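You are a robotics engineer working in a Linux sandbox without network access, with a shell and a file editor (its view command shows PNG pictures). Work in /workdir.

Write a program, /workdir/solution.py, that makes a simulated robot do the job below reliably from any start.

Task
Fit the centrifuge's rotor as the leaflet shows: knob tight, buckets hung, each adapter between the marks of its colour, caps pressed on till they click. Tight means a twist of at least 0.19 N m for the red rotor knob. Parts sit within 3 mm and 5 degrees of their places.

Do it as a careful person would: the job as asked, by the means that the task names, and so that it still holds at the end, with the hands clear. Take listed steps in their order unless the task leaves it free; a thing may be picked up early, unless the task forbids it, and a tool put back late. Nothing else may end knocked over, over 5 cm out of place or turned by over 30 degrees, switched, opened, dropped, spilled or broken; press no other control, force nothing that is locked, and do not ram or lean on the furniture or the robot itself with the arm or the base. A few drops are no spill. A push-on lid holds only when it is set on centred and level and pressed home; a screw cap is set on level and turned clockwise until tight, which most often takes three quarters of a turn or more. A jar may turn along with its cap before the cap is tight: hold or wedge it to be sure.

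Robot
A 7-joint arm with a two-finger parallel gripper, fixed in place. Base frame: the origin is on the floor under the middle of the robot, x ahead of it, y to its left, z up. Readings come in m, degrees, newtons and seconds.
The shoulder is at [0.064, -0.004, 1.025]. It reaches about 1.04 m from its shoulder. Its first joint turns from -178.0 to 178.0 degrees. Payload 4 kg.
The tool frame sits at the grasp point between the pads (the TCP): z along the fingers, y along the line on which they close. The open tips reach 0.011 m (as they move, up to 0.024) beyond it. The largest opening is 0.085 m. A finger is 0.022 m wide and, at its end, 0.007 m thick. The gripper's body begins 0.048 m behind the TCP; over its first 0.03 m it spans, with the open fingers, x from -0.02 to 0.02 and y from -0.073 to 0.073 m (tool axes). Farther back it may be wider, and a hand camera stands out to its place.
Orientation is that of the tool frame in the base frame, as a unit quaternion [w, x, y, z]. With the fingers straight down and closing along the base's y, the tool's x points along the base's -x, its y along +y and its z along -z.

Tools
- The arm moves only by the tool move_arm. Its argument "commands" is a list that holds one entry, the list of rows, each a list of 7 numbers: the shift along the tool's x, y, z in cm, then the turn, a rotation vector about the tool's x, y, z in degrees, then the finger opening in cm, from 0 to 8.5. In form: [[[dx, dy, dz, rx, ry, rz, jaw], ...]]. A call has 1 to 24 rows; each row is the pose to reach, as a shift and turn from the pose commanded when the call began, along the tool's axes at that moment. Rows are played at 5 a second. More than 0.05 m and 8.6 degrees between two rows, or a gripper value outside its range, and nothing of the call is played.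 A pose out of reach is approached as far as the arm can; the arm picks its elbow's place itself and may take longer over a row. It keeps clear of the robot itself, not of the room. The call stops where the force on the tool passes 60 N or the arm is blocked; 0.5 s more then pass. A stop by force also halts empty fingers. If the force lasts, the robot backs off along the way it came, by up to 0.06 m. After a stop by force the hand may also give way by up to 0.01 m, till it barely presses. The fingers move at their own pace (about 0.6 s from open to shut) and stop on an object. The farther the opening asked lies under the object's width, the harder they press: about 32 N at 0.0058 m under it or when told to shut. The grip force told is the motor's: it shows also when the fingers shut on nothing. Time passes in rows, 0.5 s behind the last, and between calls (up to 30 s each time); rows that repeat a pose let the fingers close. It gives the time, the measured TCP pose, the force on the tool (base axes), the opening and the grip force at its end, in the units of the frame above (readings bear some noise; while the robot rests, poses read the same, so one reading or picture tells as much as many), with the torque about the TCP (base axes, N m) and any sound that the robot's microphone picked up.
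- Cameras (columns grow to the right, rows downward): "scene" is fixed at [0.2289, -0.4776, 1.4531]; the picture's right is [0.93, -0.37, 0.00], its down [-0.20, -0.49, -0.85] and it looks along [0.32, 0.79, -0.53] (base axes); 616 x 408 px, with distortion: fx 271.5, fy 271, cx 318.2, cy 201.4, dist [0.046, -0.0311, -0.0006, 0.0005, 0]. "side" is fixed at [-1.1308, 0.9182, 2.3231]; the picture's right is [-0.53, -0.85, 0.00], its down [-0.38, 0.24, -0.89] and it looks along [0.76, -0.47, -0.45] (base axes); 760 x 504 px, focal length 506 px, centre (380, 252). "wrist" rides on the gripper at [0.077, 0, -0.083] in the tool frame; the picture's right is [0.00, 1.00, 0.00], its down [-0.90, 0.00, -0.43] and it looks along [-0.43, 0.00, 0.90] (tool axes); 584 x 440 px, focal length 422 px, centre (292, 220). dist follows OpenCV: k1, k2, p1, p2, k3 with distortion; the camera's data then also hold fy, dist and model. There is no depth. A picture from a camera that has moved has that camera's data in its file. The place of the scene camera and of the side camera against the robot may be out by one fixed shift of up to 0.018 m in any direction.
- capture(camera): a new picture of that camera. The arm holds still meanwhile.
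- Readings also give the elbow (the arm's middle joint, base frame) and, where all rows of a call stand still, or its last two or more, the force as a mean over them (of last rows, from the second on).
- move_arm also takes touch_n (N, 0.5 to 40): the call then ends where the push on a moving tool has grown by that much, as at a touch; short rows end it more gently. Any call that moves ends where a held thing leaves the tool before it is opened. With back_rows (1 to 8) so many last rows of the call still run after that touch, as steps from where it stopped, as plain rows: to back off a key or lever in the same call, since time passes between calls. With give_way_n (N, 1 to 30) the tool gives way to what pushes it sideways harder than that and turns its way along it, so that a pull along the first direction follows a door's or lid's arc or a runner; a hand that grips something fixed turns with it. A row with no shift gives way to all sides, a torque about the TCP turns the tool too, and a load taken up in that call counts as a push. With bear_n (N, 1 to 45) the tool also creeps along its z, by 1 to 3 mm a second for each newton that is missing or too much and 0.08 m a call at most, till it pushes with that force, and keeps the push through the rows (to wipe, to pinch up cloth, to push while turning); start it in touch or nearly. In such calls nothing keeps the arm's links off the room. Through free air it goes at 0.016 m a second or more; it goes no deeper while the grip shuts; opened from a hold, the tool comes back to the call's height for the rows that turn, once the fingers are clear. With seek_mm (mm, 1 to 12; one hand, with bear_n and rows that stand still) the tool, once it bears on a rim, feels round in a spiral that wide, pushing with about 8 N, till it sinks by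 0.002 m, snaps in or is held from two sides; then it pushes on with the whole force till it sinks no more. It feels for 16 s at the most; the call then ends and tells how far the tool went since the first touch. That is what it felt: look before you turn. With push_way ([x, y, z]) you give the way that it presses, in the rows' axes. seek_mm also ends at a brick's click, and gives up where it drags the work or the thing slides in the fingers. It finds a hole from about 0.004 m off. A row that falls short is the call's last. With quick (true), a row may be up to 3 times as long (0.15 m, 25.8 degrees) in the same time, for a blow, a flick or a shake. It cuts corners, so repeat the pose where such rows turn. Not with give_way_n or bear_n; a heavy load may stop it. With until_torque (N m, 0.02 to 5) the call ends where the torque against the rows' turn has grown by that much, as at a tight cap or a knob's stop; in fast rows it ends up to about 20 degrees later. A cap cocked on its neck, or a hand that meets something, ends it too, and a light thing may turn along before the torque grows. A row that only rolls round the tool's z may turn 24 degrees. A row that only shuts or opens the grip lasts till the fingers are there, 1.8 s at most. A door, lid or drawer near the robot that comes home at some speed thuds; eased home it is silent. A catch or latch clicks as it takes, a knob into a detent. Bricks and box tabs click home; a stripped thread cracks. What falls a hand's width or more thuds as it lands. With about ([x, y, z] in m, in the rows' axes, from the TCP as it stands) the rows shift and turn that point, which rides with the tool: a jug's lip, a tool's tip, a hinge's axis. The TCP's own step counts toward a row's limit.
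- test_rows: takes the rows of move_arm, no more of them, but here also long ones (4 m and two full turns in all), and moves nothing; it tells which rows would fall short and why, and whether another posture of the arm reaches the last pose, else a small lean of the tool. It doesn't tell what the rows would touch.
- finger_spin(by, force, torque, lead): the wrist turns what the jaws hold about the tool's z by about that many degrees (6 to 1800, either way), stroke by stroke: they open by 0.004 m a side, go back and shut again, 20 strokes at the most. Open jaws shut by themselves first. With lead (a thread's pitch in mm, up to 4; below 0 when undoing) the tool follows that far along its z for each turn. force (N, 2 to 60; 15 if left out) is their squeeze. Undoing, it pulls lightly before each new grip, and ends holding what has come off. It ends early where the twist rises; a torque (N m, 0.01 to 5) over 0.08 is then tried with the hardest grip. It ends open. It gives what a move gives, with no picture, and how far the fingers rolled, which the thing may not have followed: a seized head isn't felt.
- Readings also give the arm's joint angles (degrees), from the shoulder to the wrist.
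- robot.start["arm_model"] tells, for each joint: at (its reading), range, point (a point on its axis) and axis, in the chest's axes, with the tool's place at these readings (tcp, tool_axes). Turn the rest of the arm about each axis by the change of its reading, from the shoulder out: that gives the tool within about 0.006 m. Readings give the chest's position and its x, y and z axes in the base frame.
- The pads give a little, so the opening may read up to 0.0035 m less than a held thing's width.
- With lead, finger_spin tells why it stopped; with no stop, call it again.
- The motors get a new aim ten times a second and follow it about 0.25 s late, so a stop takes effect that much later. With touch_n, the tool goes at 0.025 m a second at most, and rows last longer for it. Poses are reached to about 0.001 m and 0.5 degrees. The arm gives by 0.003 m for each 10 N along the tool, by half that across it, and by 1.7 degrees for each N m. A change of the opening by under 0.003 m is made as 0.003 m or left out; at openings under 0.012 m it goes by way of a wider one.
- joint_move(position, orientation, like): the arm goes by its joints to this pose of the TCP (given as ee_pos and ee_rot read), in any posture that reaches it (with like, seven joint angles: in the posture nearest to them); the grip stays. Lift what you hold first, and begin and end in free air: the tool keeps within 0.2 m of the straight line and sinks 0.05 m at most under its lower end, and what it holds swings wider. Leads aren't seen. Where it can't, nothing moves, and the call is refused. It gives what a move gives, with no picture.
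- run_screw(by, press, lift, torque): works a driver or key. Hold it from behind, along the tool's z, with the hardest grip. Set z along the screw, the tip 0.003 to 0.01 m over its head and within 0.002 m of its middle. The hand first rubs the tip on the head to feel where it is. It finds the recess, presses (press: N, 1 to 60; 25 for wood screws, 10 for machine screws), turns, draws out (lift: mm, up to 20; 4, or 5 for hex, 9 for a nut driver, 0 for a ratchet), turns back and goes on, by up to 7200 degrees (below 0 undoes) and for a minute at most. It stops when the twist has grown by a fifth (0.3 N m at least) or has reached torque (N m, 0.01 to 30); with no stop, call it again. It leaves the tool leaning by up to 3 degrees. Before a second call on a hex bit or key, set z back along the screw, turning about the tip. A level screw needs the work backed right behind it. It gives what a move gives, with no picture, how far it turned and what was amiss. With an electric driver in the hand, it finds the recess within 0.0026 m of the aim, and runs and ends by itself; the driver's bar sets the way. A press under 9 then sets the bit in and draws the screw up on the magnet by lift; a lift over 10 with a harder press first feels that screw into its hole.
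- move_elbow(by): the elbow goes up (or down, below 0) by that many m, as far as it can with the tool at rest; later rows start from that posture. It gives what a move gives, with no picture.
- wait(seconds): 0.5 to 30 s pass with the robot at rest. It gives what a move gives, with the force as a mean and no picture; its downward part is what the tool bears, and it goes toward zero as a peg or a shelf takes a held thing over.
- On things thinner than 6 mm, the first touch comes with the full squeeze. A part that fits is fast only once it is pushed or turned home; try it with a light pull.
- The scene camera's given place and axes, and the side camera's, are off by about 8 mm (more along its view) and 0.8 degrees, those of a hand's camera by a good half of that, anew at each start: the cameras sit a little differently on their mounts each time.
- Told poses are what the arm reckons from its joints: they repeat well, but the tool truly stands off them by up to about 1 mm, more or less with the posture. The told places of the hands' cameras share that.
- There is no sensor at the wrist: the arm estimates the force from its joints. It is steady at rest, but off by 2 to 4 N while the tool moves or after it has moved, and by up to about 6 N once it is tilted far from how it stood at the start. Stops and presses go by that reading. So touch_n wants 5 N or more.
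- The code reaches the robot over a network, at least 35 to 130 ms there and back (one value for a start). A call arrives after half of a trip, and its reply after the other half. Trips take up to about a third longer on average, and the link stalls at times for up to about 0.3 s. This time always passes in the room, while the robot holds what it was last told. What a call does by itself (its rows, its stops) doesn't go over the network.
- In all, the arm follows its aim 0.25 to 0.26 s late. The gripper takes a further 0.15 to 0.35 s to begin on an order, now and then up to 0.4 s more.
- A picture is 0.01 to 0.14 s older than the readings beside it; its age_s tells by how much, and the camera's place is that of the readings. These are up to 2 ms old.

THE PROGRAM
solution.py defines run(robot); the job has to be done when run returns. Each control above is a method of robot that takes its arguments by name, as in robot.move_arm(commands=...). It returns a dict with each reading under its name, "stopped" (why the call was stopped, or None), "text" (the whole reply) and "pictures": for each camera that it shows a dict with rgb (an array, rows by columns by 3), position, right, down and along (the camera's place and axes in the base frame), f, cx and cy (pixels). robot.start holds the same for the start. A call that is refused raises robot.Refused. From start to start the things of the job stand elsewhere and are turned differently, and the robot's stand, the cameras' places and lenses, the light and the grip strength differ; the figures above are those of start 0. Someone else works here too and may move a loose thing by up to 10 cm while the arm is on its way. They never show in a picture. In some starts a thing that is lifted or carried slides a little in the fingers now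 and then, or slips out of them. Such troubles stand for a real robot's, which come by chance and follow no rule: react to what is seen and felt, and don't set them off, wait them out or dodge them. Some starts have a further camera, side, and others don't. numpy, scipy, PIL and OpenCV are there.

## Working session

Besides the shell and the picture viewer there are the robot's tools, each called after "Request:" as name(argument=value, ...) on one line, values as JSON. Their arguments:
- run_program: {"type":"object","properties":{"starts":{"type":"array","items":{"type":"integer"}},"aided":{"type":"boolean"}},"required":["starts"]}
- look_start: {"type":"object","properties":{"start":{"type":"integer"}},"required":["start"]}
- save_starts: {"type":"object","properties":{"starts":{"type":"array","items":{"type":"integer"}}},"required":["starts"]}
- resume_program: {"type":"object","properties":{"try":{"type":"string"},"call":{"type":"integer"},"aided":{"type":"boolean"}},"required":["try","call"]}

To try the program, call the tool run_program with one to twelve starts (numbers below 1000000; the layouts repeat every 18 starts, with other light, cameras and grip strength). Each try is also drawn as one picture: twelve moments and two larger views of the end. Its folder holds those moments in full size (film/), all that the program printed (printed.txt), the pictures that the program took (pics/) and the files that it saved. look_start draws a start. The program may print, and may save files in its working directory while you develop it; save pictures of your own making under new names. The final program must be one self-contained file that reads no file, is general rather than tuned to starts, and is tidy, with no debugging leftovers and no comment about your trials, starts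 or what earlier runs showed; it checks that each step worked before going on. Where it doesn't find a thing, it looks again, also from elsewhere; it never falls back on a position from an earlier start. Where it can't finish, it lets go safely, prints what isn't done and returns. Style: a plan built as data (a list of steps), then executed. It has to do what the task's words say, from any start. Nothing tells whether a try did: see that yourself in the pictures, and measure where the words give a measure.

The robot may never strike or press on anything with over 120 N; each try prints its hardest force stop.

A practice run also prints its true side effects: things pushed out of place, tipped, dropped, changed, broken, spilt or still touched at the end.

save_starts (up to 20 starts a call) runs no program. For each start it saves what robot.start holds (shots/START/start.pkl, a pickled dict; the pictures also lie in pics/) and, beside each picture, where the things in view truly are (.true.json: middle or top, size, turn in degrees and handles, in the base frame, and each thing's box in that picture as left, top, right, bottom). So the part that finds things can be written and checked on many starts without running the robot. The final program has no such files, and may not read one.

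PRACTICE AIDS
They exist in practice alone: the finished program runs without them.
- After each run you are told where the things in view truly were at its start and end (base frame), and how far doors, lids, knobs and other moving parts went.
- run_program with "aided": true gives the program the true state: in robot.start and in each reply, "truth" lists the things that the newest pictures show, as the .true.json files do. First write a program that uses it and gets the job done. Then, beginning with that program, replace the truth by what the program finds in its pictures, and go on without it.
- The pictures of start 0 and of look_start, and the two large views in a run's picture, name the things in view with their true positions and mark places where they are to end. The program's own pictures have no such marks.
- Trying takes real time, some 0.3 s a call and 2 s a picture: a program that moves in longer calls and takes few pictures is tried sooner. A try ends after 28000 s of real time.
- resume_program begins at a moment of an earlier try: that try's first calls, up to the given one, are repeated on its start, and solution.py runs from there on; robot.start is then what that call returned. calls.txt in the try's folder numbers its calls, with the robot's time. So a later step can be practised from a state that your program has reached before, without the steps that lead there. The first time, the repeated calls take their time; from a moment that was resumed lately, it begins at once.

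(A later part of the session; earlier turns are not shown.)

```bash
cd /workdir && cat src/50_parts.py src/60_scene.py
```

```text
# ---------------------------------------------------------------- the parts
# A part's frame lies in the middle of its foot, with z along its axis.

@dataclass(frozen=True)
class Shape:
    colour: str
    profile: tuple      # (radius, height) of the circles that bound it
    mouth: tuple        # (radius, height) of its opening
    tips_at: float      # the height down to which the finger tips take it

    @property
    def radius(self):
        return max(radius for radius, _ in self.profile)

    @property
    def height(self):
        return self.profile[-1][1]


ADAPTER_PROFILE = ((0.0169, 0.0), (0.0184, 0.0015), (0.0184, 0.086))
SHAPES = {
    "rotor": Shape(None, ((0.018, 0.0), (0.018, 0.030)), (0.0046, 0.030), 0.018),
    "knob": Shape("red", ((0.008, 0.0), (0.0159, 0.007), (0.0159, 0.020)), (0.00415, 0.020), 0.004),
    "bucket": Shape(None, ((0.020, 0.0), (0.022, 0.002), (0.022, 0.076)), (0.0192, 0.0742), 0.061),
    "blue adapter": Shape("blue", ADAPTER_PROFILE, (0.0145, 0.0855), 0.074),
    "yellow adapter": Shape("yellow", ADAPTER_PROFILE, (0.0085, 0.0855), 0.074),
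    "cap": Shape("green", ((0.0254, 0.0), (0.0255, 0.024), (0.0235, 0.026)), (0.0225, 0.0), 0.004),
}
FLANGE_RADIUS, FLANGE_TOP = 0.025, 0.069
PIN_RADIUS, PIN_HEIGHT, PIN_END = 0.003, 0.052, 0.031
ARM_INNER, ARM_OUTER, ARM_END, ARM_TOP = 0.0235, 0.0315, 0.075, 0.016
NOTCH_RADIUS, NOTCH_FLOOR = 0.062, 0.007
MARK_MIDDLE, MARK_HALVES = (0.0435, 0.0275), (0.00955, 0.00355)
LEAST_AGREEMENT = {"rotor": 0.7, "knob": 0.72, "bucket": 0.5, "blue adapter": 0.7, "yellow adapter": 0.7, "cap": 0.6}
SEAT_COLOURS = ("yellow", "blue", "yellow", "blue")


def silhouette(view, pose, profile, shade, count=64):
    """The outer contour of a convex round body as this view shows it."""
    points = np.vstack([circle(radius, height, 60)[0] for radius, height in profile])
    pixels = view.project(carry(pose, points))
    hull = cv2.convexHull(np.float32(pixels), clockwise=True, returnPoints=False).ravel()
    hull = np.r_[hull, hull[0]]
    length = np.r_[0, np.cumsum(norm(np.diff(pixels[hull], axis=0), axis=1))]
    here, ahead = (np.stack([np.interp((np.arange(count) + lead) / count * length[-1], length, column)
                             for column in points[hull].T], axis=1) for lead in (0, 0.1))
    return Edge(here, (ahead - here) / (norm(ahead - here, axis=1, keepdims=True) + 1e-12), shade)


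def mark_poses():
    """Colour and pose, in the rotor's frame, of the eight marks."""
    return [(colour, turn("z", 90 * seat) @ shift(MARK_MIDDLE[0], side * MARK_MIDDLE[1], ARM_TOP))
            for seat, colour in enumerate(SEAT_COLOURS) for side in (1, -1)]


@lru_cache
def rotor_edges():
    points, along = rectangle(np.zeros(3), *MARK_HALVES, 4)
    edges = [Edge(*circle(*SHAPES["rotor"].mouth, 24), "dark")]
    for shade in ("yellow", "blue"):
        marks = [mark for colour, mark in mark_poses() if colour == shade]
        edges.append(Edge(np.vstack([carry(mark, points) for mark in marks]),
                          np.vstack([along @ mark[:3, :3].T for mark in marks]), shade))
    return edges


def outline_of(kind):
    """The function that lists the edges which a part of this kind shows."""
    shape = SHAPES[kind]

    def outline(view, pose):
        if kind == "rotor":
            return rotor_edges()
        radius, height = shape.mouth
        side = 1 if height > 0 else -1
        eye = within(pose, view.eye) - UP * height
        edges = [silhouette(view, pose, shape.profile, shape.colour or "either", 64 if shape.colour else 40)]
        if kind == "bucket" and eye[2] > 0.88 * norm(eye):
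            edges = [Edge(*circle(FLANGE_RADIUS, FLANGE_TOP - 0.001), "light")]
        if side * eye[2] > 0.4 * norm(eye):
            points, along = circle(radius, height, 24 if shape.colour else 64)
            edges.append(Edge(points, -side * along, shape.colour or "light"))
        return edges

    return outline


@dataclass(eq=False)
class Part:
    kind: str
    pose: np.ndarray
    sure: bool = True       # false until a part that has turned up somewhere new was looked at closely

    @property
    def middle(self):
        return carry(self.pose, UP * SHAPES[self.kind].height / 2)

    @property
    def skin(self):
        return carry(self.pose, skin_of(self.kind))

    def gap(self, points):
        """Distance of points from this part."""
        shape, local = SHAPES[self.kind], within(self.pose, points)
        gaps = [cylinder_gap(local, shape.radius, 0, shape.height)]
        if self.kind == "rotor":
            folded = np.concatenate([np.sort(abs(local[..., :2])), local[..., 2:]], axis=-1)
            gaps += [box_gap(folded, (ARM_INNER, -1, 0), (ARM_OUTER, ARM_END, ARM_TOP)),
                     box_gap(folded, (-1, -1, 0), (ARM_OUTER, ARM_OUTER, ARM_TOP))]
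        elif self.kind == "bucket":
            gaps += [cylinder_gap(local, FLANGE_RADIUS, FLANGE_TOP - 0.0025, FLANGE_TOP),
                     cylinder_gap((local - UP * PIN_HEIGHT)[..., [0, 2, 1]], PIN_RADIUS, -PIN_END, PIN_END)]
        return np.min(gaps, axis=0)


@lru_cache
def skin_of(kind):
    """Points spread over a part's surface."""
    shape = SHAPES[kind]
    points = [circle(shape.radius, height, 20)[0] for height in np.linspace(0, shape.height, 6)]
    if kind == "rotor":
        arm = box_skin((-ARM_END, ARM_INNER, 0), (ARM_END, ARM_OUTER, ARM_TOP), 0.016)
        points += [carry(turn("z", 90 * seat), arm) for seat in range(4)]
    elif kind == "bucket":
        points += [circle(FLANGE_RADIUS, FLANGE_TOP, 20)[0], [(0, y, PIN_HEIGHT) for y in (PIN_END, -PIN_END)]]
    return np.vstack(points)


def resting(kind, stance):
    """The part's pose over the point of a level surface that lies under its middle."""
    shape = SHAPES[kind]
    lean, height = {"upright": (0, shape.height / 2), "lying": (90, shape.radius),
                    "inverted": (180, shape.height / 2)}[stance]
    return shift(z=height) @ turn("y", lean) @ shift(z=-shape.height / 2)


def settle(views, kind, guess):
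    """Fit a part that rests on a level surface; gives its pose and the agreement."""
    middle = Part(kind, guess).middle
    can_turn = kind == "rotor" or abs(guess[2, 2]) < 0.9
    pose, share = fit_pose(views, outline_of(kind), guess, leeway((4, 4, 0.2), (0, 0, 6 * can_turn)), pose_of(middle))
    if kind == "bucket" and not can_turn:
        turned, contrast = pin_direction(views, pose)
        return (turned, share) if contrast > 0.33 else (pose, share - 0.15)
    return pose, share


def pin_direction(views, pose):
    """Turn a bucket's pose about its axis onto its bright pins; also gives how clearly they show."""
    yaws = np.arange(0.0, 360.0, 1.0)
    strips = [[(x, y, PIN_HEIGHT) for x in xs for y in (0.024, 0.026, 0.028, 0.030)]
              for xs in ((-0.002, 0, 0.002), (-0.006, -0.005, -0.004), (0.004, 0.005, 0.006))]
    local = np.einsum("aij,snj->sani", Rotation.from_euler("z", yaws[:, None], degrees=True).as_matrix(), strips)
    total, count = np.zeros(len(yaws)), np.zeros(len(yaws))
    for view in views:
        eye, points = within(pose, view.eye), carry(pose, local)
        shown = view.shows(points)
        for radius, height in ((FLANGE_RADIUS, FLANGE_TOP - 0.002), SHAPES["bucket"].profile[-1]):
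            crossing = local + (eye - local) * (height - PIN_HEIGHT) / (eye[2] - PIN_HEIGHT)
            shown &= norm(crossing[..., :2], axis=-1) > radius + 0.001
        pin, left, right = sample(view.shades["light"], view.project(points))
        total += np.sum((np.tanh((pin - left) / 25) + np.tanh((pin - right) / 25)) / 2 * shown.all(axis=0), axis=1)
        count += np.sum(shown.all(axis=0), axis=1)
    score = total.reshape(2, -1).sum(axis=0) / (count.reshape(2, -1).sum(axis=0) + 3)
    near = score.argmax() + np.arange(-10, 11)
    weights = np.maximum(score[near % 180] - 0.6 * score.max(), 1e-9)
    return pose @ turn("z", wrapped(np.average(near, weights=weights), 180)), score.max()


def colour_guesses(view, kind, level):
    """Poses in which a coloured part on this level would best fill the largest patch of its colour."""
    shape = SHAPES[kind]
    mask = view.mask(shape.colour) & view.free
    scale = view.focal / (view.eye[2] - level)
    stances = [resting(kind, "upright"), resting(kind, "inverted")]
    stances += [turn("z", yaw) @ resting(kind, "lying") for yaw in range(0, 360, 10)]
    _, labels, stats, _ = cv2.connectedComponentsWithStats(mask)
    area = stats[labels, cv2.CC_STAT_AREA] / (scale ** 2 * 2 * shape.radius * shape.height)
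    mask[(area < 0.2) | (area > 12)] = 0
    signed = np.float32(view.free) * (2.0 * np.float32(mask) - 1)
    thickness = cv2.distanceTransform(cv2.morphologyEx(mask, cv2.MORPH_CLOSE, np.ones((9, 9))), cv2.DIST_L2, 5)
    half = int(scale * (shape.height + 2 * shape.radius))
    for _ in range(6):
        _, thickest, _, seed = cv2.minMaxLoc(thickness)
        if thickest < 0.005 * scale:
            return
        around = cv2.getRectSubPix(signed, (2 * half + 1,) * 2, seed)
        guesses = []
        for stance in stances:
            middle = Part(kind, stance).middle
            pose = pose_of(view.on_level(seed, level + middle[2]) - middle) @ stance
            hull = cv2.convexHull(np.int32(np.round(view.project(Part(kind, pose).skin) - seed + half)))
            stencil = cv2.fillConvexPoly(np.zeros_like(around), hull, 1.0)
            _, overlap, _, best = cv2.minMaxLoc(cv2.filter2D(around, -1, stencil, borderType=cv2.BORDER_CONSTANT))
            place = view.on_level(np.add(seed, best) - half, level + middle[2]) - middle
            guesses.append((overlap, pose_of(place) @ stance))
        guesses = guesses[:2] + sorted(guesses[2:], key=lambda guess: -guess[0])[:3]
        yield [pose for _, pose in guesses]
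        filled = view.project(Part(kind, max(guesses, key=lambda guess: guess[0])[1]).skin)
        cv2.fillConvexPoly(thickness, cv2.convexHull(np.int32(filled)), 0)
        cv2.circle(thickness, seed, int(thickest) + 2, 0, -1)


def rotor_guesses(view, level):
    """Poses in which the rotor's marks would fall on patches of their colours."""
    masks = {colour: view.mask(colour) & view.free for colour in ("yellow", "blue")}
    scale = view.focal / (view.eye[2] - level)
    guesses = []
    for colour, mask in masks.items():
        for contour in cv2.findContours(mask, cv2.RETR_EXTERNAL, cv2.CHAIN_APPROX_NONE)[0]:
            if not 30e-6 < cv2.contourArea(contour) / scale ** 2 < 250e-6:
                continue
            patch = view.on_level(contour[:, 0], level + ARM_TOP)
            yaw = heading(np.linalg.svd(patch - patch.mean(axis=0))[2][0])
            guesses += [pose_of(patch.mean(axis=0)) @ turn("z", yaw + off) @ inv(mark)
                        for own, mark in mark_poses()[:4] if own == colour for off in (0, 180, -5, 5, 175, 185)]

    def hits(pose):
        return sum(sample(masks[colour], view.project((pose @ mark)[None, :3, 3]))[0] for colour, mark in mark_poses())

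    yield [pose for pose in sorted(guesses, key=hits)[-3:] if hits(pose) >= 4]


def bucket_guesses(view, level):
    """Places where a bright ring of a standing bucket's size shows."""
    top = SHAPES["bucket"].mouth[1]
    reach = min(0.3, view.eye[2] - level - top)
    light, valid, places = plan_view(view, view.rgb.min(axis=2), view.on_level(view.centre, level + top), reach, 0.001)
    ring, inside, outside = (ring_mean(light, valid, *radii) for radii in ((19.5, 22), (15, 18), (28, 32)))
    for place in peaks(1 - np.maximum(inside, outside) / (ring + 10), places, 0.25, 0.04, 6):
        yield [pose_of(place - UP * top)]


def find_parts(view, kind, level):
    """Parts of one kind that rest on this level, in plain view."""
    if SHAPES[kind].colour:
        groups = colour_guesses(view, kind, level)
    else:
        groups = (rotor_guesses if kind == "rotor" else bucket_guesses)(view, level)
    for guesses in groups:
        fits = [settle([view], kind, guess) for guess in guesses]
        if fits:
            pose, share = max(fits, key=lambda fit: evidence([view], outline_of(kind), fit[0]) + 3 * fit[0][2, 2])
            yield Part(kind, pose, sure=False), share


# ---------------------------------------------------------------- what stands where

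ROOMY, TIGHT = 0.012, 0.002


class Scene:
    """The centrifuge, the leaflet, the parts fitted so far and the loose parts."""

    def __init__(self, centrifuge, kinds):
        self.centrifuge, self.bench = centrifuge, centrifuge[2, 3]
        self.lid, self.leaflet = LID_OPEN, None
        self.wanted = Counter(kinds)
        self.loose, self.fitted = [], {}
        self.clear_spots = []       # places of the bench where parts can be put down
        self.phantoms = []          # places where something only looked like a part

    def missing(self):
        return self.wanted - Counter(part.kind for part in self.loose)

    def gap(self, points, ignore=None):
        """Room around points. Room towards the bench and the fitted parts, which are well known, counts more."""
        gaps = [centrifuge_gap(within(self.centrifuge, points), self.lid), 5 * (points[..., 2] - self.bench - 0.001)]
        if self.leaflet is not None:
            gaps.append(leaflet_gap(within(self.leaflet, points)))
        low, high = points.reshape(-1, 3).min(axis=0), points.reshape(-1, 3).max(axis=0)
        for parts, worth in ((self.loose, 1), (self.fitted.values(), 4)):
            gaps += [worth * part.gap(points) for part in parts
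                     if part is not ignore and box_gap(part.middle, low, high) < 0.1]
        return np.min(gaps, axis=0)

    def sight(self, view, part=None):
        """The view, knowing what may hide this part."""
        return view.among(lambda points: self.gap(points, part))

    def notice(self, view):
        """Bring the loose parts up to date with a picture: confirm, strike off, then search for the rest."""
        seen, hidden = [], []
        for part in self.loose:
            sight = self.sight(view, part)
            shown = sight.shows(part.skin).mean()
            pose, share = settle([sight], part.kind, part.pose) if shown > 0.5 else (None, 0)
            if share > LEAST_AGREEMENT[part.kind] - 0.1:
                part.pose = pose if shown > 0.7 else part.pose
                seen.append(part)
            elif shown < 0.7:
                hidden.append(part)
        self.loose = seen
        for kind in self.missing():
            sight = self.sight(view)
            for part in seen:
                if part.kind == kind:
                    sight.cover(part.skin)
            for part, share in sorted(find_parts(sight, kind, self.bench), key=lambda find: -find[1]):
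                if (share > LEAST_AGREEMENT[kind] and sight.shows(part.skin).mean() > 0.7
                        and all(norm(part.middle - phantom) > 0.025 for phantom in self.phantoms)):
                    self.loose.append(part)
        self.loose += [part for part in hidden if self.missing()[part.kind]
                       and all(norm(part.middle - other.middle) > 0.03 for other in self.loose)]
```

```bash
cd /workdir && cat src/70_planner.py
```

```text
# ---------------------------------------------------------------- choosing grasps and routes

LINK_RADIUS = 0.048
PAD_DEPTH = 0.008           # from the finger tips back to where the pads meet a part's axis
RELEASE = 0.008             # how much the fingers open to let go
CARRY_HEIGHT = HOUSING_TOP + 0.022
HANDY_REACH = 0.56
LEANS = range(-40, 41, 10)
ALL_LEANS = range(-180, 180, 5)


@dataclass
class Grasp:
    part: Part
    tool: np.ndarray        # the tool's pose as it grips
    opening: float          # the opening on the way there
    away: np.ndarray        # the direction from which it comes, and in which it lifts
    merit: float

    def backed(self, length):
        return shift(*self.away * length) @ self.tool


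@dataclass
class Goal:
    pose: np.ndarray        # where the part is to end
    way_in: float           # how far above that it starts to engage
    slack: float = 0.0      # how far above that it may be let go
    merit: float = 0.0
    seat: int = None


def can_grip(tool):
    """The fingers point downwards and close along a level line."""
    return tool[2, 2] < -0.45 and abs(tool[2, 1]) < 0.1


def grip_width(kind):
    return 2 * (FLANGE_RADIUS if kind == "bucket" else SHAPES[kind].radius)


def grip_on(kind, yaw, lean):
    """The tool's pose in a part's frame when it grips across the part, leaning about the closing line."""
    shape, slant = SHAPES[kind], np.radians(lean)
    height = shape.tips_at + 0.011 * abs(np.sin(slant)) + PAD_DEPTH * abs(np.cos(slant))
    if abs(lean) > 90 and kind != "bucket":
        height = shape.height - height
    return (turn("z", yaw) @ shift(z=height) @ turn("y", lean + 180)
            @ shift(z=PAD_DEPTH - tip_reach(grip_width(kind))))


class Planner:
    def __init__(self, kinematics, scene):
        self.kinematics, self.scene = kinematics, scene
        self.refused = []

    def room(self, tools, points, ignore=None):
        """For each tool pose, the least room around points that ride with the tool."""
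        tools = np.asarray(tools)
        return self.scene.gap(points @ tools[:, :3, :3].transpose(0, 2, 1) + tools[:, None, :3, 3], ignore).min(axis=1)

    def reaches(self, tool):
        if any(distance(tool, other) < 0.03 and angle(tool, other) < 15 for other in self.refused):
            return False
        joints = self.kinematics.posture(tool)
        return joints is not None and self.scene.gap(self.kinematics.links(joints)).min() > LINK_RADIUS + ROOMY

    def twist(self, tool):
        """How far the hand is rolled from having its camera on the side away from the robot."""
        return abs(wrapped(heading(tool[:3, 1]) + 90 - heading(tool[:3, 3] - self.kinematics.shoulder)))

    def merit(self, tool, room):
        return 1000 * min(room, ROOMY) - 0.12 * (180 - tilt(tool)) - (self.twist(tool) / 70) ** 2

    def lift_length(self, grasp):
        """How far to draw a part away until it hangs above the housing."""
        return max(0.04, (self.scene.bench + CARRY_HEIGHT - grasp.part.skin[:, 2].min()) / grasp.away[2])

    def hover(self, pose):
        """How far above this pose a part is carried."""
        return self.scene.bench + CARRY_HEIGHT - pose[2, 3]

    def grasps(self, part, leans):
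        """The grasps that can reach a part and lift it freely, best first."""
        width = grip_width(part.kind)
        tools = [part.pose @ grip_on(part.kind, yaw, lean) for yaw in range(0, 360, 10) for lean in leans]
        tools, found = list(filter(can_grip, tools)), []
        if not tools:
            return
        for spare, cost in ((0.016, 0), (0.008, 4)):
            for tool, room in zip(tools, self.room(tools, hand_skin(width + spare), part)):
                merit = self.merit(tool, room) - cost
                if room > TIGHT:
                    found.append(Grasp(part, tool, width + spare, UP, merit))
                    if tilt(tool) < 175:
                        found.append(Grasp(part, tool, width + spare, -tool[:3, 2], merit - 0.1))
        for grasp in sorted(found, key=lambda grasp: -grasp.merit):
            if not self.reaches(grasp.tool):
                continue
            hand = hand_skin(grasp.opening)
            way = [grasp.backed(length) for length in np.linspace(0, self.lift_length(grasp), 13)]
            rooms = self.room(way, hand, part)
            if (rooms.min() > min(rooms[0], ROOMY) - 0.001 and part.gap(carry(grasp.tool, hand)).min() > 0.001
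                    and self.room(way[2:], within(grasp.tool, part.skin), part).min() > -0.001
                    and self.reaches(way[6]) and self.reaches(way[-1])):
                yield grasp

    def best_goal(self, kind, in_hand, goals, ignore=None, least=TIGHT):
        """Of the places that would do for a held part, the handiest one that has room, or None."""
        to_tool, hand = inv(in_hand), hand_skin(grip_width(kind) + RELEASE)
        choices = [(goal, raised(goal.pose, goal.slack) @ to_tool) for goal in goals]
        choices = [(goal, tool) for goal, tool in choices if can_grip(tool)]
        if not choices:
            return None
        rooms = self.room([tool for _, tool in choices], hand, ignore)
        merits = [self.merit(tool, room) + goal.merit for (goal, tool), room in zip(choices, rooms)]
        for index in np.argsort(merits)[::-1]:
            goal, tool = choices[index]
            way = [raised(tool, height) for height in np.linspace(0, self.hover(goal.pose), 5)]
            if (rooms[index] > least and self.reaches(way[0]) and self.reaches(way[-1])
                    and self.room(way, hand, ignore).min() > least):
                return goal
        return None

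    def bench_places(self, part, stance):
        """Poses in which a part can be put on a roomy spot of the bench near it."""
        spots, rest = np.array(self.scene.clear_spots), resting(part.kind, stance)
        rooms = np.min([self.scene.gap(spots + height * UP, part) for height in (0.02, 0.2)], axis=0)
        merits = (200 * np.minimum(rooms, 0.1) - 12 * norm(spots - part.middle, axis=1)
                  - 50 * abs(within(self.scene.centrifuge, spots)[:, 0]))
        needed = 0.01 + norm(Part(part.kind, rest).skin[:, :2], axis=1).max()
        return [Goal(pose_of(spots[index]) @ turn("z", yaw) @ rest @ turn("z", roll), 0.005, merit=merits[index])
                for index in [index for index in np.argsort(-merits) if rooms[index] > needed][:3]
                for yaw in range(0, 360, 20) for roll in range(0, 360, 10 if stance == "lying" else 360)]

    def regrip(self, part):
        """The best grasp for standing a part on a roomy spot, or on its side if it is upside down; or None."""
        return self.transfer(part, self.bench_places(part, "lying" if tilt(part.pose) > 135 else "upright"), ALL_LEANS)

    def transfer(self, part, goals, leans=LEANS):
        """The best grasp that can take a part to one of the goals, or None."""
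        tried = []
        for grasp in self.grasps(part, leans):
            if any(grasp.tool is tool for tool in tried):
                continue
            if self.best_goal(part.kind, inv(grasp.tool) @ part.pose, goals, part):
                return grasp
            tried.append(grasp.tool)
            if len(tried) > 30:
                break
        return None

    def inward(self, grasp):
        """Tool poses that take a gripped part in from the bench's edge at a low height before it is lifted."""
        ahead = self.scene.centrifuge[:3, 0]
        short = min(0.14, -within(self.scene.centrifuge, grasp.part.middle)[0])
        points = np.vstack([hand_skin(grip_width(grasp.part.kind)), within(grasp.tool, grasp.part.skin)])
        for length, height, swerve in product(np.arange(short, 0.035, -0.03), (0.012, 0.04), (0, 20, -20, 40, -40)):
            slide = shift(*length * turn("z", swerve)[:3, :3] @ ahead)
            low = grasp.backed(height / grasp.away[2])
            corners = [low, slide @ low, slide @ grasp.backed(self.lift_length(grasp))]
            way = [between(a, b, share) for a, b in zip(corners, corners[1:]) for share in np.linspace(0, 1, 10)]
            if self.room(way, points, grasp.part).min() > 0.005 and all(map(self.reaches, corners)):
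                return corners
        return [raised(grasp.tool, 0.006), grasp.backed(self.lift_length(grasp))]

    def drag(self, part):
        """How the shut fingers can come down on a low part, and the shift that draws it into the open; or None."""
        top = np.r_[part.middle[:2], part.skin[:, 2].max()]
        pulls = circle(0.05, 0, 24)[0]
        free = [self.room([pose_of(share * pull + 0.003 * UP) for share in (0.2, 0.6, 1)], part.skin, part).min() > 0
                for pull in pulls]
        openness = np.min([self.scene.gap(top + pulls + UP * height, part) for height in (0, 0.1, 0.2)], axis=0)
        openness -= 0.25 * abs(norm((top + pulls - self.kinematics.shoulder)[:, :2], axis=1) - HANDY_REACH)
        tools = []
        for yaw, roll, lean in product(range(0, 360, 15), (0, 15, -15, 30, -30), LEANS):
            axes = (turn("z", yaw) @ turn("x", roll) @ turn("y", lean + 180))[:3, :3]
            corner = np.r_[-np.sign(axes[2, :2].round(3)) * (0.011, 0.007), tip_reach(0)]
            tools.append(pose_of(top - axes @ corner, axes))
        hand = hand_skin(0.0)[hand_skin(0.0)[:, 2] < tip_reach(0) - 0.001]
        rooms = self.room(tools, hand, part)
        touches = [Grasp(part, tool, 0.0, -tool[:3, 2], self.merit(tool, room))
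                   for tool, room in zip(tools, rooms) if room > TIGHT]
        for touch in sorted(touches, key=lambda touch: -touch.merit):
            way = [touch.backed(length) for length in np.linspace(0, self.lift_length(touch), 6)]
            if not (self.reaches(way[0]) and self.reaches(way[-1])):
                continue
            for pull in [pulls[index] for index in np.argsort(-openness) if free[index]][:4]:
                drawn = [shift(*share * pull) @ tool for tool in way for share in (0, 0.5, 1)]
                if self.room(drawn, hand, part).min() > TIGHT and self.reaches(drawn[2]) and self.reaches(drawn[-1]):
                    return touch, pull
        return None

    def route(self, start, end, points):
        """Postures by which the arm gets from one posture to another with room for the points, or None."""
        def room(joints):
            tool = self.kinematics.forward(joints)[0]
            return min(self.room([tool], points)[0], self.scene.gap(self.kinematics.links(joints)).min() - LINK_RADIUS)

        def drawn_in(joints, share):
            return joints + share * (np.r_[joints[0], 5, 0, 85, 0, 90, joints[6]] - joints)

        needed = min(ROOMY, room(start), room(end)) - 0.002
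        for first, second in sorted(product((0, 0.15, 0.3, 0.6, 1), repeat=2), key=sum):
            stops = [start] + [drawn_in(*stop) for stop in ((start, first), (end, second)) if stop[1]] + [end]
            if all(room(joints) > needed for a, b in zip(stops, stops[1:])
                   for joints in np.linspace(a, b, int(abs((b - a) * [3, 3, 3, 3, 2, 2, 1]).max() / 4) + 3)):
                return stops[1:]
        return None
```

```bash
cd /workdir && cat src/80_job.py src/90_plan.py
```

```text
# ---------------------------------------------------------------- the work

# Where the camera hovers to see the bench, in the centrifuge's frame.
LOOKOUTS = ((0, 0.3), (0, -0.3), (0.12, 0.28), (0.1, -0.26), (-0.15, 0.25), (-0.15, -0.25),
            (-0.04, 0.45), (-0.06, -0.42))
LEAST_TORQUE, SPIN_TORQUE, FIRM_TORQUE, THREAD_PITCH = 0.19, 0.3, 0.55, 1.25
HARDEST_PRESS = 54
PRESS_SLANT = 0.12          # under load the arm gives outwards by this share of what it gives upwards
TOLERANCE = 0.003


def looking_at(target, yaw, span, slant=0):
    """The tool pose from which the camera looks down at a point, its picture's top towards `yaw`."""
    camera = pose_of(target) @ turn("z", yaw - 90) @ turn("x", 180 - slant) @ shift(z=-span)
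    return camera @ inv(CAMERA_ON_TOOL)


class Job:
    def __init__(self, robot, kinds):
        self.robot, self.arm, self.kinematics = robot, Arm(robot), Kinematics(robot.start)
        self.kinds, self.mount = kinds, np.eye(4)
        self.scene = self.planner = None
        self.held = None            # the part in the fingers, with its pose in the tool frame
        self.way_out = None         # where the tool can go back to in a straight line
        self.clicked = set()
        self.in_doubt = False       # whether the bench has to be looked over again

    # ---- moving and looking

    def look(self):
        picture = self.robot.capture(camera="wrist")["pictures"]["wrist"]
        return View(picture, self.arm.opening, self.mount)

    def travel(self, tool):
        """Go through free air to a pose, around whatever is known to be in the way."""
        joints, self.way_out = self.kinematics.posture(tool), None
        if joints is None:
            raise NoWay("a pose is out of reach")
        stops = [joints]
        if self.planner:
            points = hand_skin(round(self.arm.opening, 3))
            if self.arm.holding:
                points = np.vstack([points, self.held.skin])
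            stops = self.planner.route(self.arm.joints, joints, points)
        if not (stops and all(self.arm.swing(self.kinematics.forward(stop)[0], stop) for stop in stops[:-1])
                and self.arm.swing(tool, joints)):
            if self.planner:
                self.planner.refused.append(tool)
            raise NoWay("there is no free way to a pose")
        self.way_out = tool

    def look_from(self, tools):
        """Pictures from those of the poses that the arm gets to."""
        for tool in tools:
            if self.planner.reaches(tool) and self.planner.room([tool], hand_skin(FULL_OPENING))[0] > ROOMY:
                with suppress(NoWay):
                    self.travel(tool)
                    self.arm.open(FULL_OPENING)
                    yield self.look()

    def above(self, ahead, left, span, yaw=0, slant=0):
        """The tool pose for looking at a point of the bench that is given in the centrifuge's frame."""
        centrifuge = self.scene.centrifuge
        return looking_at(carry(centrifuge, (ahead, left, 0)), heading(centrifuge[:3, 0]) + yaw, span, slant)

    def locate(self):
        """Find the centrifuge and, from several views of it, how the camera truly sits on the hand."""
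        self.arm.open(FULL_OPENING)
        for bearing in (30, 0, 60, -30, -60):
            with suppress(NoWay):
                self.travel(looking_at(self.kinematics.shoulder + 0.5 * turn("z", bearing)[:3, 0], bearing, 1.32))
            first = self.look()
            centrifuge = find_centrifuge([first])
            if centrifuge is not None:
                break
        else:
            raise Setback("the centrifuge was not found")
        self.scene = Scene(centrifuge, self.kinds)
        self.planner = Planner(self.kinematics, self.scene)
        views = list(self.look_from([
            self.above(*LOOKOUTS[1], 0.5), self.above(-0.01, 0, 0.42, -80), self.above(0, 0.06, 0.33, -90, 25),
            self.above(-0.01, 0, 0.42), self.above(0, -0.06, 0.33, 90, 25), self.above(-0.01, 0, 0.42, 80),
            self.above(*LOOKOUTS[0], 0.5)]))
        mount, centrifuge = fit_mount([first] + views, spindle_outline, centrifuge)
        if len(views) < 5 or agreement(views[1:-1], spindle_outline, centrifuge) < 0.55:
            self.scene = self.planner = None
            raise Setback("the views of the spindle do not agree")
        self.mount, self.scene.centrifuge, self.scene.bench = mount, centrifuge, centrifuge[2, 3]
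        return True

    def survey(self):
        """Find the leaflet, which the arm has to keep off, and the parts."""
        scene = self.scene
        tools = [self.above(0.2, 0.35, span, 0, slant) for span in (0.58, 0.52) for slant in (-20, -28, -36)]
        for view in islice(self.look_from(tools), 1):
            scene.leaflet = find_leaflet(view, scene.centrifuge)
        self.look_around(closely=False)
        for part in scene.loose:
            part.sure = tilt(part.pose) < 20
        places = [part.pose[:3, 3] for part in scene.loose if part.sure]
        scene.clear_spots = [(a + b) / 2 for a, b in combinations_with_replacement(places, 2)]
        self.in_doubt = len(places) < len(scene.loose)
        return bool(places)

    def look_around(self, closely=True):
        """Look over the bench, the near side first, from more and more places until every part is accounted for."""
        scene = self.scene
        side = np.sign(within(scene.centrifuge, self.arm.aim[:3, 3])[1])
        spots = sorted(LOOKOUTS, key=lambda spot: LOOKOUTS.index(spot) - 3 * (spot[1] * side > 0))
        for view in self.look_from(self.above(*spot, 0.5) for spot in spots):
            scene.notice(view)
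            for part in [part for part in scene.loose if closely and not part.sure]:
                self.examine(part)
            if not scene.missing():
                return
        scene.phantoms.clear()

    def examine(self, part):
        """Settle from two sides whether a part is truly there, and how it lies."""
        scene, kind, bearing = self.scene, part.kind, heading(part.middle - self.kinematics.shoulder)
        along = heading(part.pose[:3, 2] + 0.01 * part.pose[:3, 0])
        spot = pose_of(np.r_[part.middle[:2], part.skin[:, 2].min()]) @ turn("z", along)
        poses = [spot @ turn("z", yaw) @ resting(kind, stance)
                 for yaw, stance in ((0, "upright"), (0, "inverted"), (0, "lying"), (180, "lying"))]
        end_on = bearing + wrapped(along - bearing, 180)
        yaws = [end_on, end_on + 180, end_on + 40, end_on - 40, bearing, bearing + 70, bearing - 70]
        tools = [looking_at(part.middle, yaw, span, slant)
                 for span in (0.3, 0.42) for slant in (38, 20, -20, 0, -35) for yaw in yaws]
        tools = (tool for tool in tools
                 if in_sight(part.skin, (tool @ CAMERA_ON_TOOL)[:3, 3], lambda at: scene.gap(at, part)).mean() > 0.7)
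        views = [scene.sight(view, part) for view in islice(self.look_from(tools), 2)]
        part.sure = True
        if views:
            fits = [settle(views, kind, settle(views, kind, pose)[0]) for pose in poses]
            LOG("   examine", kind, [(round(f[1], 2), round(evidence(views, outline_of(kind), f[0]))) for f in fits])
            part.pose, share = max(fits, key=lambda fit: evidence(views, outline_of(kind), fit[0]))
            if share < LEAST_AGREEMENT[kind] - 0.2:
                scene.loose.remove(part)
                scene.phantoms.append(part.middle)

    def look_at_held(self):
        """Measure how the held part sits in the fingers; gives its pose in the base frame."""
        view, kind = self.scene.sight(self.look()), self.held.kind
        pads = view.tool @ shift(z=tip_reach(self.arm.opening) - PAD_DEPTH)
        expected = inv(pads) @ view.tool @ self.held.pose
        spread = leeway((4, 1, 4), (1, 4, 4 * (kind == "rotor")))
        best, best_share = None, 0
        for lean, slide in product((0, -10, 10, -22, 22, -35, 35, -50, 50), (0, 0.006, -0.004, 0.012)):
            guess = pads @ shift(z=slide) @ turn("y", lean) @ expected
            pose, share = fit_pose([view], outline_of(kind), guess, spread, pads, (12, 8, 5, 3, 2, 1.5))
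            if share > best_share + 0.02:
                best, best_share = pose, share
            if best_share > 0.8 - 0.004 * abs(lean):
                break
        LOG("   share", round(best_share, 2))
        if best_share < LEAST_AGREEMENT[kind] - 0.1:
            raise Setback(f"the {kind} does not show properly in the fingers")
        self.held.pose = inv(view.tool) @ best
        return best

    def inspect(self):
        """Measure the fitted parts from two places; gives those in view that are not where they belong."""
        fitted, amiss = self.scene.fitted, {}
        tools = [self.above(0, 0, span) @ shift(y=side) for span in (0.34, 0.38, 0.42) for side in (0.045, -0.045)]
        views = list(islice(self.look_from(tools), 2))
        if not views:
            raise NoWay("the camera cannot get over the rotor")
        for (kind, seat), part in fitted.items():
            if kind != "cap" and ("cap", seat) in fitted:
                continue
            sights, outline = [self.scene.sight(view, part) for view in views], outline_of(kind)
            spread = leeway(8, (0, 0, 3 * (kind == "rotor")))
            guesses = [raised(part.pose, rise) for rise in (0, 0.008, -0.008)]
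            pose, share = max((fit_pose(sights, outline, guess, spread) for guess in guesses),
                              key=lambda fit: fit[1] - 15 * distance(fit[0], part.pose))
            rise = pose[2, 3] - part.pose[2, 3]
            LOG("   inspect", (kind, seat), round(share, 2), vec(inv(self.scene.centrifuge) @ pose))
            if share > 0.35 and abs(rise) < TOLERANCE and distance(pose, part.pose) < 2 * TOLERANCE:
                part.pose = raised(pose, -rise)
            else:
                amiss[kind, seat] = Part(kind, pose, sure=share > LEAST_AGREEMENT[kind])
        return amiss

    # ---- taking and putting

    def come_down(self, grasp):
        """Bring the fingers down to a part, watching that it and its neighbours stay where they were."""
        arm, part = self.arm, grasp.part
        offset = grasp.tool[:3, 3] - part.middle

        def watch():
            self.scene.notice(self.look())
            grasp.tool = pose_of(part.middle + offset, grasp.tool[:3, :3])
            if part not in self.scene.loose or self.planner.room([grasp.tool], hand_skin(grasp.opening), part)[0] < 0:
                raise Setback(f"things have moved around the {part.kind}")

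        self.travel(grasp.backed(self.planner.lift_length(grasp)))
        arm.open(grasp.opening)
        watch()
        arm.line(grasp.backed(0.04))
        watch()
        if not arm.feel(grasp.tool):
            raise Setback(f"the fingers met something on the way to the {part.kind}")
        watch()
        if distance(arm.aim, grasp.tool) > 0.002:
            arm.feel(grasp.tool)

    def take(self, grasp):
        """Grip a part and lift it."""
        arm, part = self.arm, grasp.part
        self.come_down(grasp)
        arm.shut()
        if abs(arm.opening + 0.001 - grip_width(part.kind)) > 0.004:
            arm.open(grasp.opening)
            raise Setback(f"the fingers did not close on the {part.kind}")
        self.scene.loose.remove(part)
        self.held, arm.holding = Part(part.kind, inv(grasp.tool) @ part.pose), True
        for corner in self.planner.inward(grasp):
            self.way_out = corner @ inv(grasp.tool) @ grasp.backed(self.planner.lift_length(grasp) - (corner - grasp.tool)[2, 3] / grasp.away[2])
            if not arm.line(corner):
                raise Setback(f"the {part.kind} does not come away freely")
        self.look_at_held()

    def put(self, goal):
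        """Carry the held part over a place, lower it by feel, and let go once a picture shows it down."""
        arm, held = self.arm, self.held
        self.travel(raised(goal.pose, self.planner.hover(goal.pose)) @ inv(held.pose))
        entry, arm.heard = raised(goal.pose, goal.way_in + 0.005), ""
        self.look_at_held()
        for _ in range(5):
            if not self.planner.best_goal(held.kind, held.pose, [goal], least=0):
                raise Setback(f"the {held.kind} has shifted in the fingers")
            arm.line(entry @ inv(held.pose), 0.08)
            if norm((self.look_at_held() - entry)[:2, 3]) > 0.001:
                arm.line(entry @ inv(held.pose))
            arm.feel(raised(goal.pose, -0.006) @ inv(held.pose), 0.009 + goal.slack)
            if -TOLERANCE < self.look_at_held()[2, 3] - goal.pose[2, 3] < goal.slack + TOLERANCE or "snap" in arm.heard:
                break
            arm.line(raised(arm.aim, 0.004))
        else:
            raise Setback(f"the {held.kind} does not go down into its place")
        self.let_go()

    def let_go(self):
        self.arm.open(grip_width(self.held.kind) + RELEASE)
        self.arm.line(raised(self.arm.aim, 0.045))
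        self.way_out = None

    def put_aside(self):
        """Put the held part on a roomy spot of the bench, upright if the grip allows it."""
        part = Part(self.held.kind, self.arm.aim @ self.held.pose)
        for stance in ("upright", "lying", "inverted"):
            goal = self.planner.best_goal(part.kind, self.held.pose, self.planner.bench_places(part, stance))
            if goal:
                self.put(goal)
                self.scene.loose.append(Part(part.kind, goal.pose))
                return
        raise Setback(f"there is no room to put the {part.kind} down")

    def lay_down(self):
        """Lower the held part onto the bench by feel alone."""
        part = Part(self.held.kind, self.arm.aim @ self.held.pose)
        spot = self.planner.bench_places(part, "upright")[0].pose[:3, 3]
        tool = pose_of(spot) @ turn("z", heading(spot - self.kinematics.shoulder)) @ turn("x", 180)
        self.travel(raised(tool, 0.16))
        self.arm.feel(raised(tool, tip_reach(0)))
        self.let_go()

    def drag(self, touch, pull):
        """Draw a part along the bench under the shut fingers."""
        arm = self.arm
        self.come_down(touch)
        arm.feel(raised(touch.tool, -0.006))
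        pressing = raised(arm.aim, -0.002)
        arm.line(pressing, 0.02)
        self.way_out, self.in_doubt = shift(*pull) @ self.way_out, True
        arm.line(shift(*pull) @ pressing, 0.03)
        arm.line(raised(arm.aim, 0.01), 0.03)
        touch.part.pose = shift(*pull) @ touch.part.pose

    def swing_lid(self, degrees):
        """Take the lid by its handle and ease it to this angle."""
        arm, scene = self.arm, self.scene

        def on_handle(lid):
            bar = pose_of(carry(scene.centrifuge @ lid_pose(lid), HANDLE_BAR), scene.centrifuge[:3, :3])
            return bar @ turn("y", np.interp(lid, (LID_LOW, LID_OPEN), (160, 120))) @ turn("z", 90) @ shift(z=-0.01)

        self.travel(on_handle(scene.lid) @ shift(z=-0.06))
        arm.open(0.025)
        if not arm.feel(on_handle(scene.lid)):
            raise Setback("the fingers did not get round the lid's handle")
        arm.shut()
        for lid in np.linspace(scene.lid, degrees, 6)[1:]:
            if arm.opening < 0.006 or not arm.follow([on_handle(a) for a in np.linspace(scene.lid, lid + 1, 12)]):
                break
            scene.lid = lid
        arm.open(0.025)
        self.way_out = arm.aim @ shift(z=-0.06)
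        arm.line(self.way_out)
        if scene.lid != degrees:
            raise Setback("the lid did not follow the hand")

    def free_up(self, parts):
        """Bring one of these parts, none of which can go straight to its place, into a handier pose."""
        scene, planner = self.scene, self.planner
        for part in parts:
            if grasp := planner.regrip(part):
                self.take(grasp)
                return self.put_aside()
        for part in parts:
            if np.ptp(part.skin[:, 2]) < 0.06 and (drag := planner.drag(part)):
                return self.drag(*drag)
        for part in parts:
            scene.lid = LID_LOW
            grasp = planner.regrip(part)
            scene.lid = LID_OPEN
            if grasp:
                self.swing_lid(LID_LOW)
                self.take(grasp)
                return self.put_aside()
        for part, other in product(parts, scene.loose):
            if other not in parts and other.gap(part.middle) < 0.08 and (grasp := planner.regrip(other)):
                self.take(grasp)
                return self.put_aside()
        raise Setback("the part cannot be got at" if parts else "the part was not found")

    # ---- the steps

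    def places_for(self, kind):
        """The free places in the centrifuge for a part of this kind, in every turn that leaves it alike."""
        centrifuge, fitted = self.scene.centrifuge, self.scene.fitted
        if kind == "rotor":
            goals = [Goal(centrifuge @ shift(z=SHOULDER) @ turn("z", 90), STUD_TOP - SHOULDER)]
        elif kind == "knob":
            goals = [Goal(centrifuge @ shift(z=STUD_TOP - 0.004), 0.004)]
        else:
            goals = []
            for seat, colour in enumerate(SEAT_COLOURS):
                notches = fitted["rotor", None].pose @ turn("z", 90 * seat) @ shift(NOTCH_RADIUS)
                near_lid = 100 * within(centrifuge, notches[:3, 3])[0]
                if (kind, seat) in fitted:
                    continue
                if kind == "bucket":
                    foot = NOTCH_FLOOR + PIN_RADIUS - PIN_HEIGHT
                    goals.append(Goal(raised(notches, foot), ARM_TOP - foot, 0.001, near_lid, seat))
                    continue
                mouth = pose_of(carry(fitted["bucket", seat].pose, UP * SHAPES["bucket"].height))
                if kind == "cap":
                    goals.append(Goal(raised(mouth, -0.005), 0.019, 0.0, near_lid, seat))
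                elif SHAPES[kind].colour == colour:
                    goals.append(Goal(raised(mouth, -0.072), 0.072, 0.002, near_lid, seat))
        yaws = range(0, 360, 180 if kind in ("rotor", "bucket") else 20)
        return [replace(goal, pose=goal.pose @ turn("z", yaw)) for goal in goals for yaw in yaws]

    def fit(self, kind):
        """Put one part of this kind in its place; false if one first had to be made handier."""
        scene, goals = self.scene, self.places_for(kind)
        parts = [part for part in scene.loose if part.kind == kind]
        grasps = [self.planner.transfer(part, goals) for part in parts if tilt(part.pose) < 20]
        if not any(grasps):
            self.free_up(parts)
            return False
        self.take(max(filter(None, grasps), key=lambda grasp: grasp.merit + 40 * min(0, within(scene.centrifuge, grasp.part.middle)[0])))
        goal = self.planner.best_goal(kind, self.held.pose, goals)
        if goal is None:
            raise Setback(f"the {kind} has shifted in the fingers")
        self.put(goal)
        key, snapped = (kind, goal.seat), "snap" in self.arm.heard
        scene.fitted[key] = Part(kind, goal.pose)
        if stray := self.inspect().get(key):
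            del scene.fitted[key]
            scene.loose += [stray] * stray.sure
            raise Setback(f"the {kind} does not sit in its place")
        scene.wanted[kind] -= 1
        if kind == "cap" and snapped:
            self.clicked.add(goal.seat)
        return True

    def tighten(self):
        """Screw the knob down, then wring it with the hardest grip and feel how hard it resists."""
        arm, knob, centrifuge = self.arm, self.scene.fitted["knob", None], self.scene.centrifuge
        tool = raised(centrifuge, knob.pose[2, 3] - self.scene.bench) @ grip_on("knob", 180, 0)
        self.travel(raised(tool, 0.04))
        arm.open(grip_width("knob") + 0.016)
        arm.feel(tool)
        for _ in range(9):
            if arm.spin(360, SPIN_TORQUE, THREAD_PITCH):
                break
        idle, twists = arm.twist, []
        arm.shut()
        while len(twists) < 3 or (len(twists) < 16 and twists[-1] - idle < FIRM_TORQUE):
            arm.follow([arm.aim @ turn("z", 2)] * 3)
            twists.append(arm.twist)
        arm.open(grip_width("knob") + 0.016)
        torque = np.mean(sorted(twists)[-3:]) - (idle + arm.twist) / 2
        LOG("   twist", idle, twists, arm.twist, torque)
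        arm.line(raised(arm.aim, 0.05))
        knob.pose = centrifuge @ shift(z=SHOULDER + SHAPES["rotor"].height)
        if self.inspect() or torque < LEAST_TORQUE + 0.08:
            raise Setback("the knob is not tight")
        print(f"The knob resists with about {torque:.2f} N m.")
        return True

    def press(self, seat):
        """Press a cap down with the shut fingers until it clicks."""
        if seat in self.clicked:
            return True
        arm, fitted = self.arm, self.scene.fitted
        top = carry(fitted["cap", seat].pose, UP * SHAPES["cap"].height)
        notches = fitted["rotor", None].pose @ turn("z", 90 * seat) @ shift(NOTCH_RADIUS)
        spot = raised(notches, top[2] - notches[2, 3] + tip_reach(0))
        tools = [spot @ turn("z", yaw) @ turn("x", 180) for yaw in range(0, 360, 15)]
        rooms = self.planner.room([raised(tool, 0.004) for tool in tools], hand_skin(0.0))
        tool = max(zip(tools, rooms), key=lambda choice: self.planner.merit(*choice))[0]
        arm.shut()
        self.travel(raised(tool, 0.02))
        arm.heard, idle = "", arm.force
        arm.line(tool, 0.03)
        outward = turn("z", heading(top - self.kinematics.shoulder))[:3, 0]
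        for depth in np.arange(0.005, 0.045, 0.002):
            steady = arm.line(shift(*(-UP - PRESS_SLANT * outward) * depth) @ tool, 0.01)
            if "snap" in arm.heard or not steady or (arm.force - idle)[2] > HARDEST_PRESS:
                break
        LOG("   press", seat, round(depth, 3), (arm.force - idle).round(1), vec(inv(tool) @ arm.pose))
        arm.line(tool, 0.03)
        arm.line(self.way_out)
        if "snap" not in arm.heard:
            self.inspect()
            raise Setback("the cap did not click")
        return True

    def check(self):
        """See that everything still sits in its place."""
        if amiss := self.inspect():
            raise Setback("out of place: " + ", ".join(kind for kind, _ in amiss))
        return True

    def regroup(self):
        """Get the hand clear and empty, the lid open and, if in doubt, a fresh view of the bench."""
        if self.way_out is not None and distance(self.arm.aim, self.way_out) > 0.001:
            self.arm.line(self.way_out)
        if self.arm.holding:
            with suppress(Setback):
                self.put_aside()
        if self.arm.holding:
            self.lay_down()
        if self.scene and self.scene.lid != LID_OPEN:
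            self.swing_lid(LID_OPEN)
        if self.scene and self.in_doubt and +self.scene.wanted:
            self.look_around()
        self.in_doubt = False


# ---------------------------------------------------------------- the plan

@dataclass(frozen=True)
class Step:
    title: str
    action: callable        # a method of Job; it gives true once the step is seen to be done
    arguments: tuple = ()


PLAN = [
    Step("find the centrifuge", Job.locate),
    Step("find the parts", Job.survey),
    Step("set the rotor on the spindle", Job.fit, ("rotor",)),
    Step("set the knob on the stud", Job.fit, ("knob",)),
    Step("tighten the knob", Job.tighten),
    *[Step(f"hang bucket {number}", Job.fit, ("bucket",)) for number in (1, 2, 3, 4)],
    *[Step(f"put {colour} adapter {number} between the {colour} marks", Job.fit, (f"{colour} adapter",))
      for colour in ("blue", "yellow") for number in (1, 2)],
    *[Step(f"set cap {number} on", Job.fit, ("cap",)) for number in (1, 2, 3, 4)],
    *[Step(f"press cap {seat + 1} till it clicks", Job.press, (seat,)) for seat in range(4)],
    Step("check that every part sits in its place", Job.check),
]
ATTEMPTS = 12


def carry_out(job, step):
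    for _ in range(ATTEMPTS):
        try:
            job.regroup()
            LOG("STEP", step.title)
            if step.action(job, *step.arguments):
                return True
        except (Setback, job.robot.Refused) as trouble:
            print(f"{step.title}: {trouble}")
            job.in_doubt = True
    return False


def run(robot):
    job = Job(robot, [step.arguments[0] for step in PLAN if step.action is Job.fit])
    left = list(PLAN)
    while left and carry_out(job, left[0]):
        left.pop(0)
    job.in_doubt = False
    with suppress(Setback, robot.Refused):
        job.regroup()
    print("Not done: " + "; ".join(step.title for step in left) if left else "The rotor is fitted.")
```

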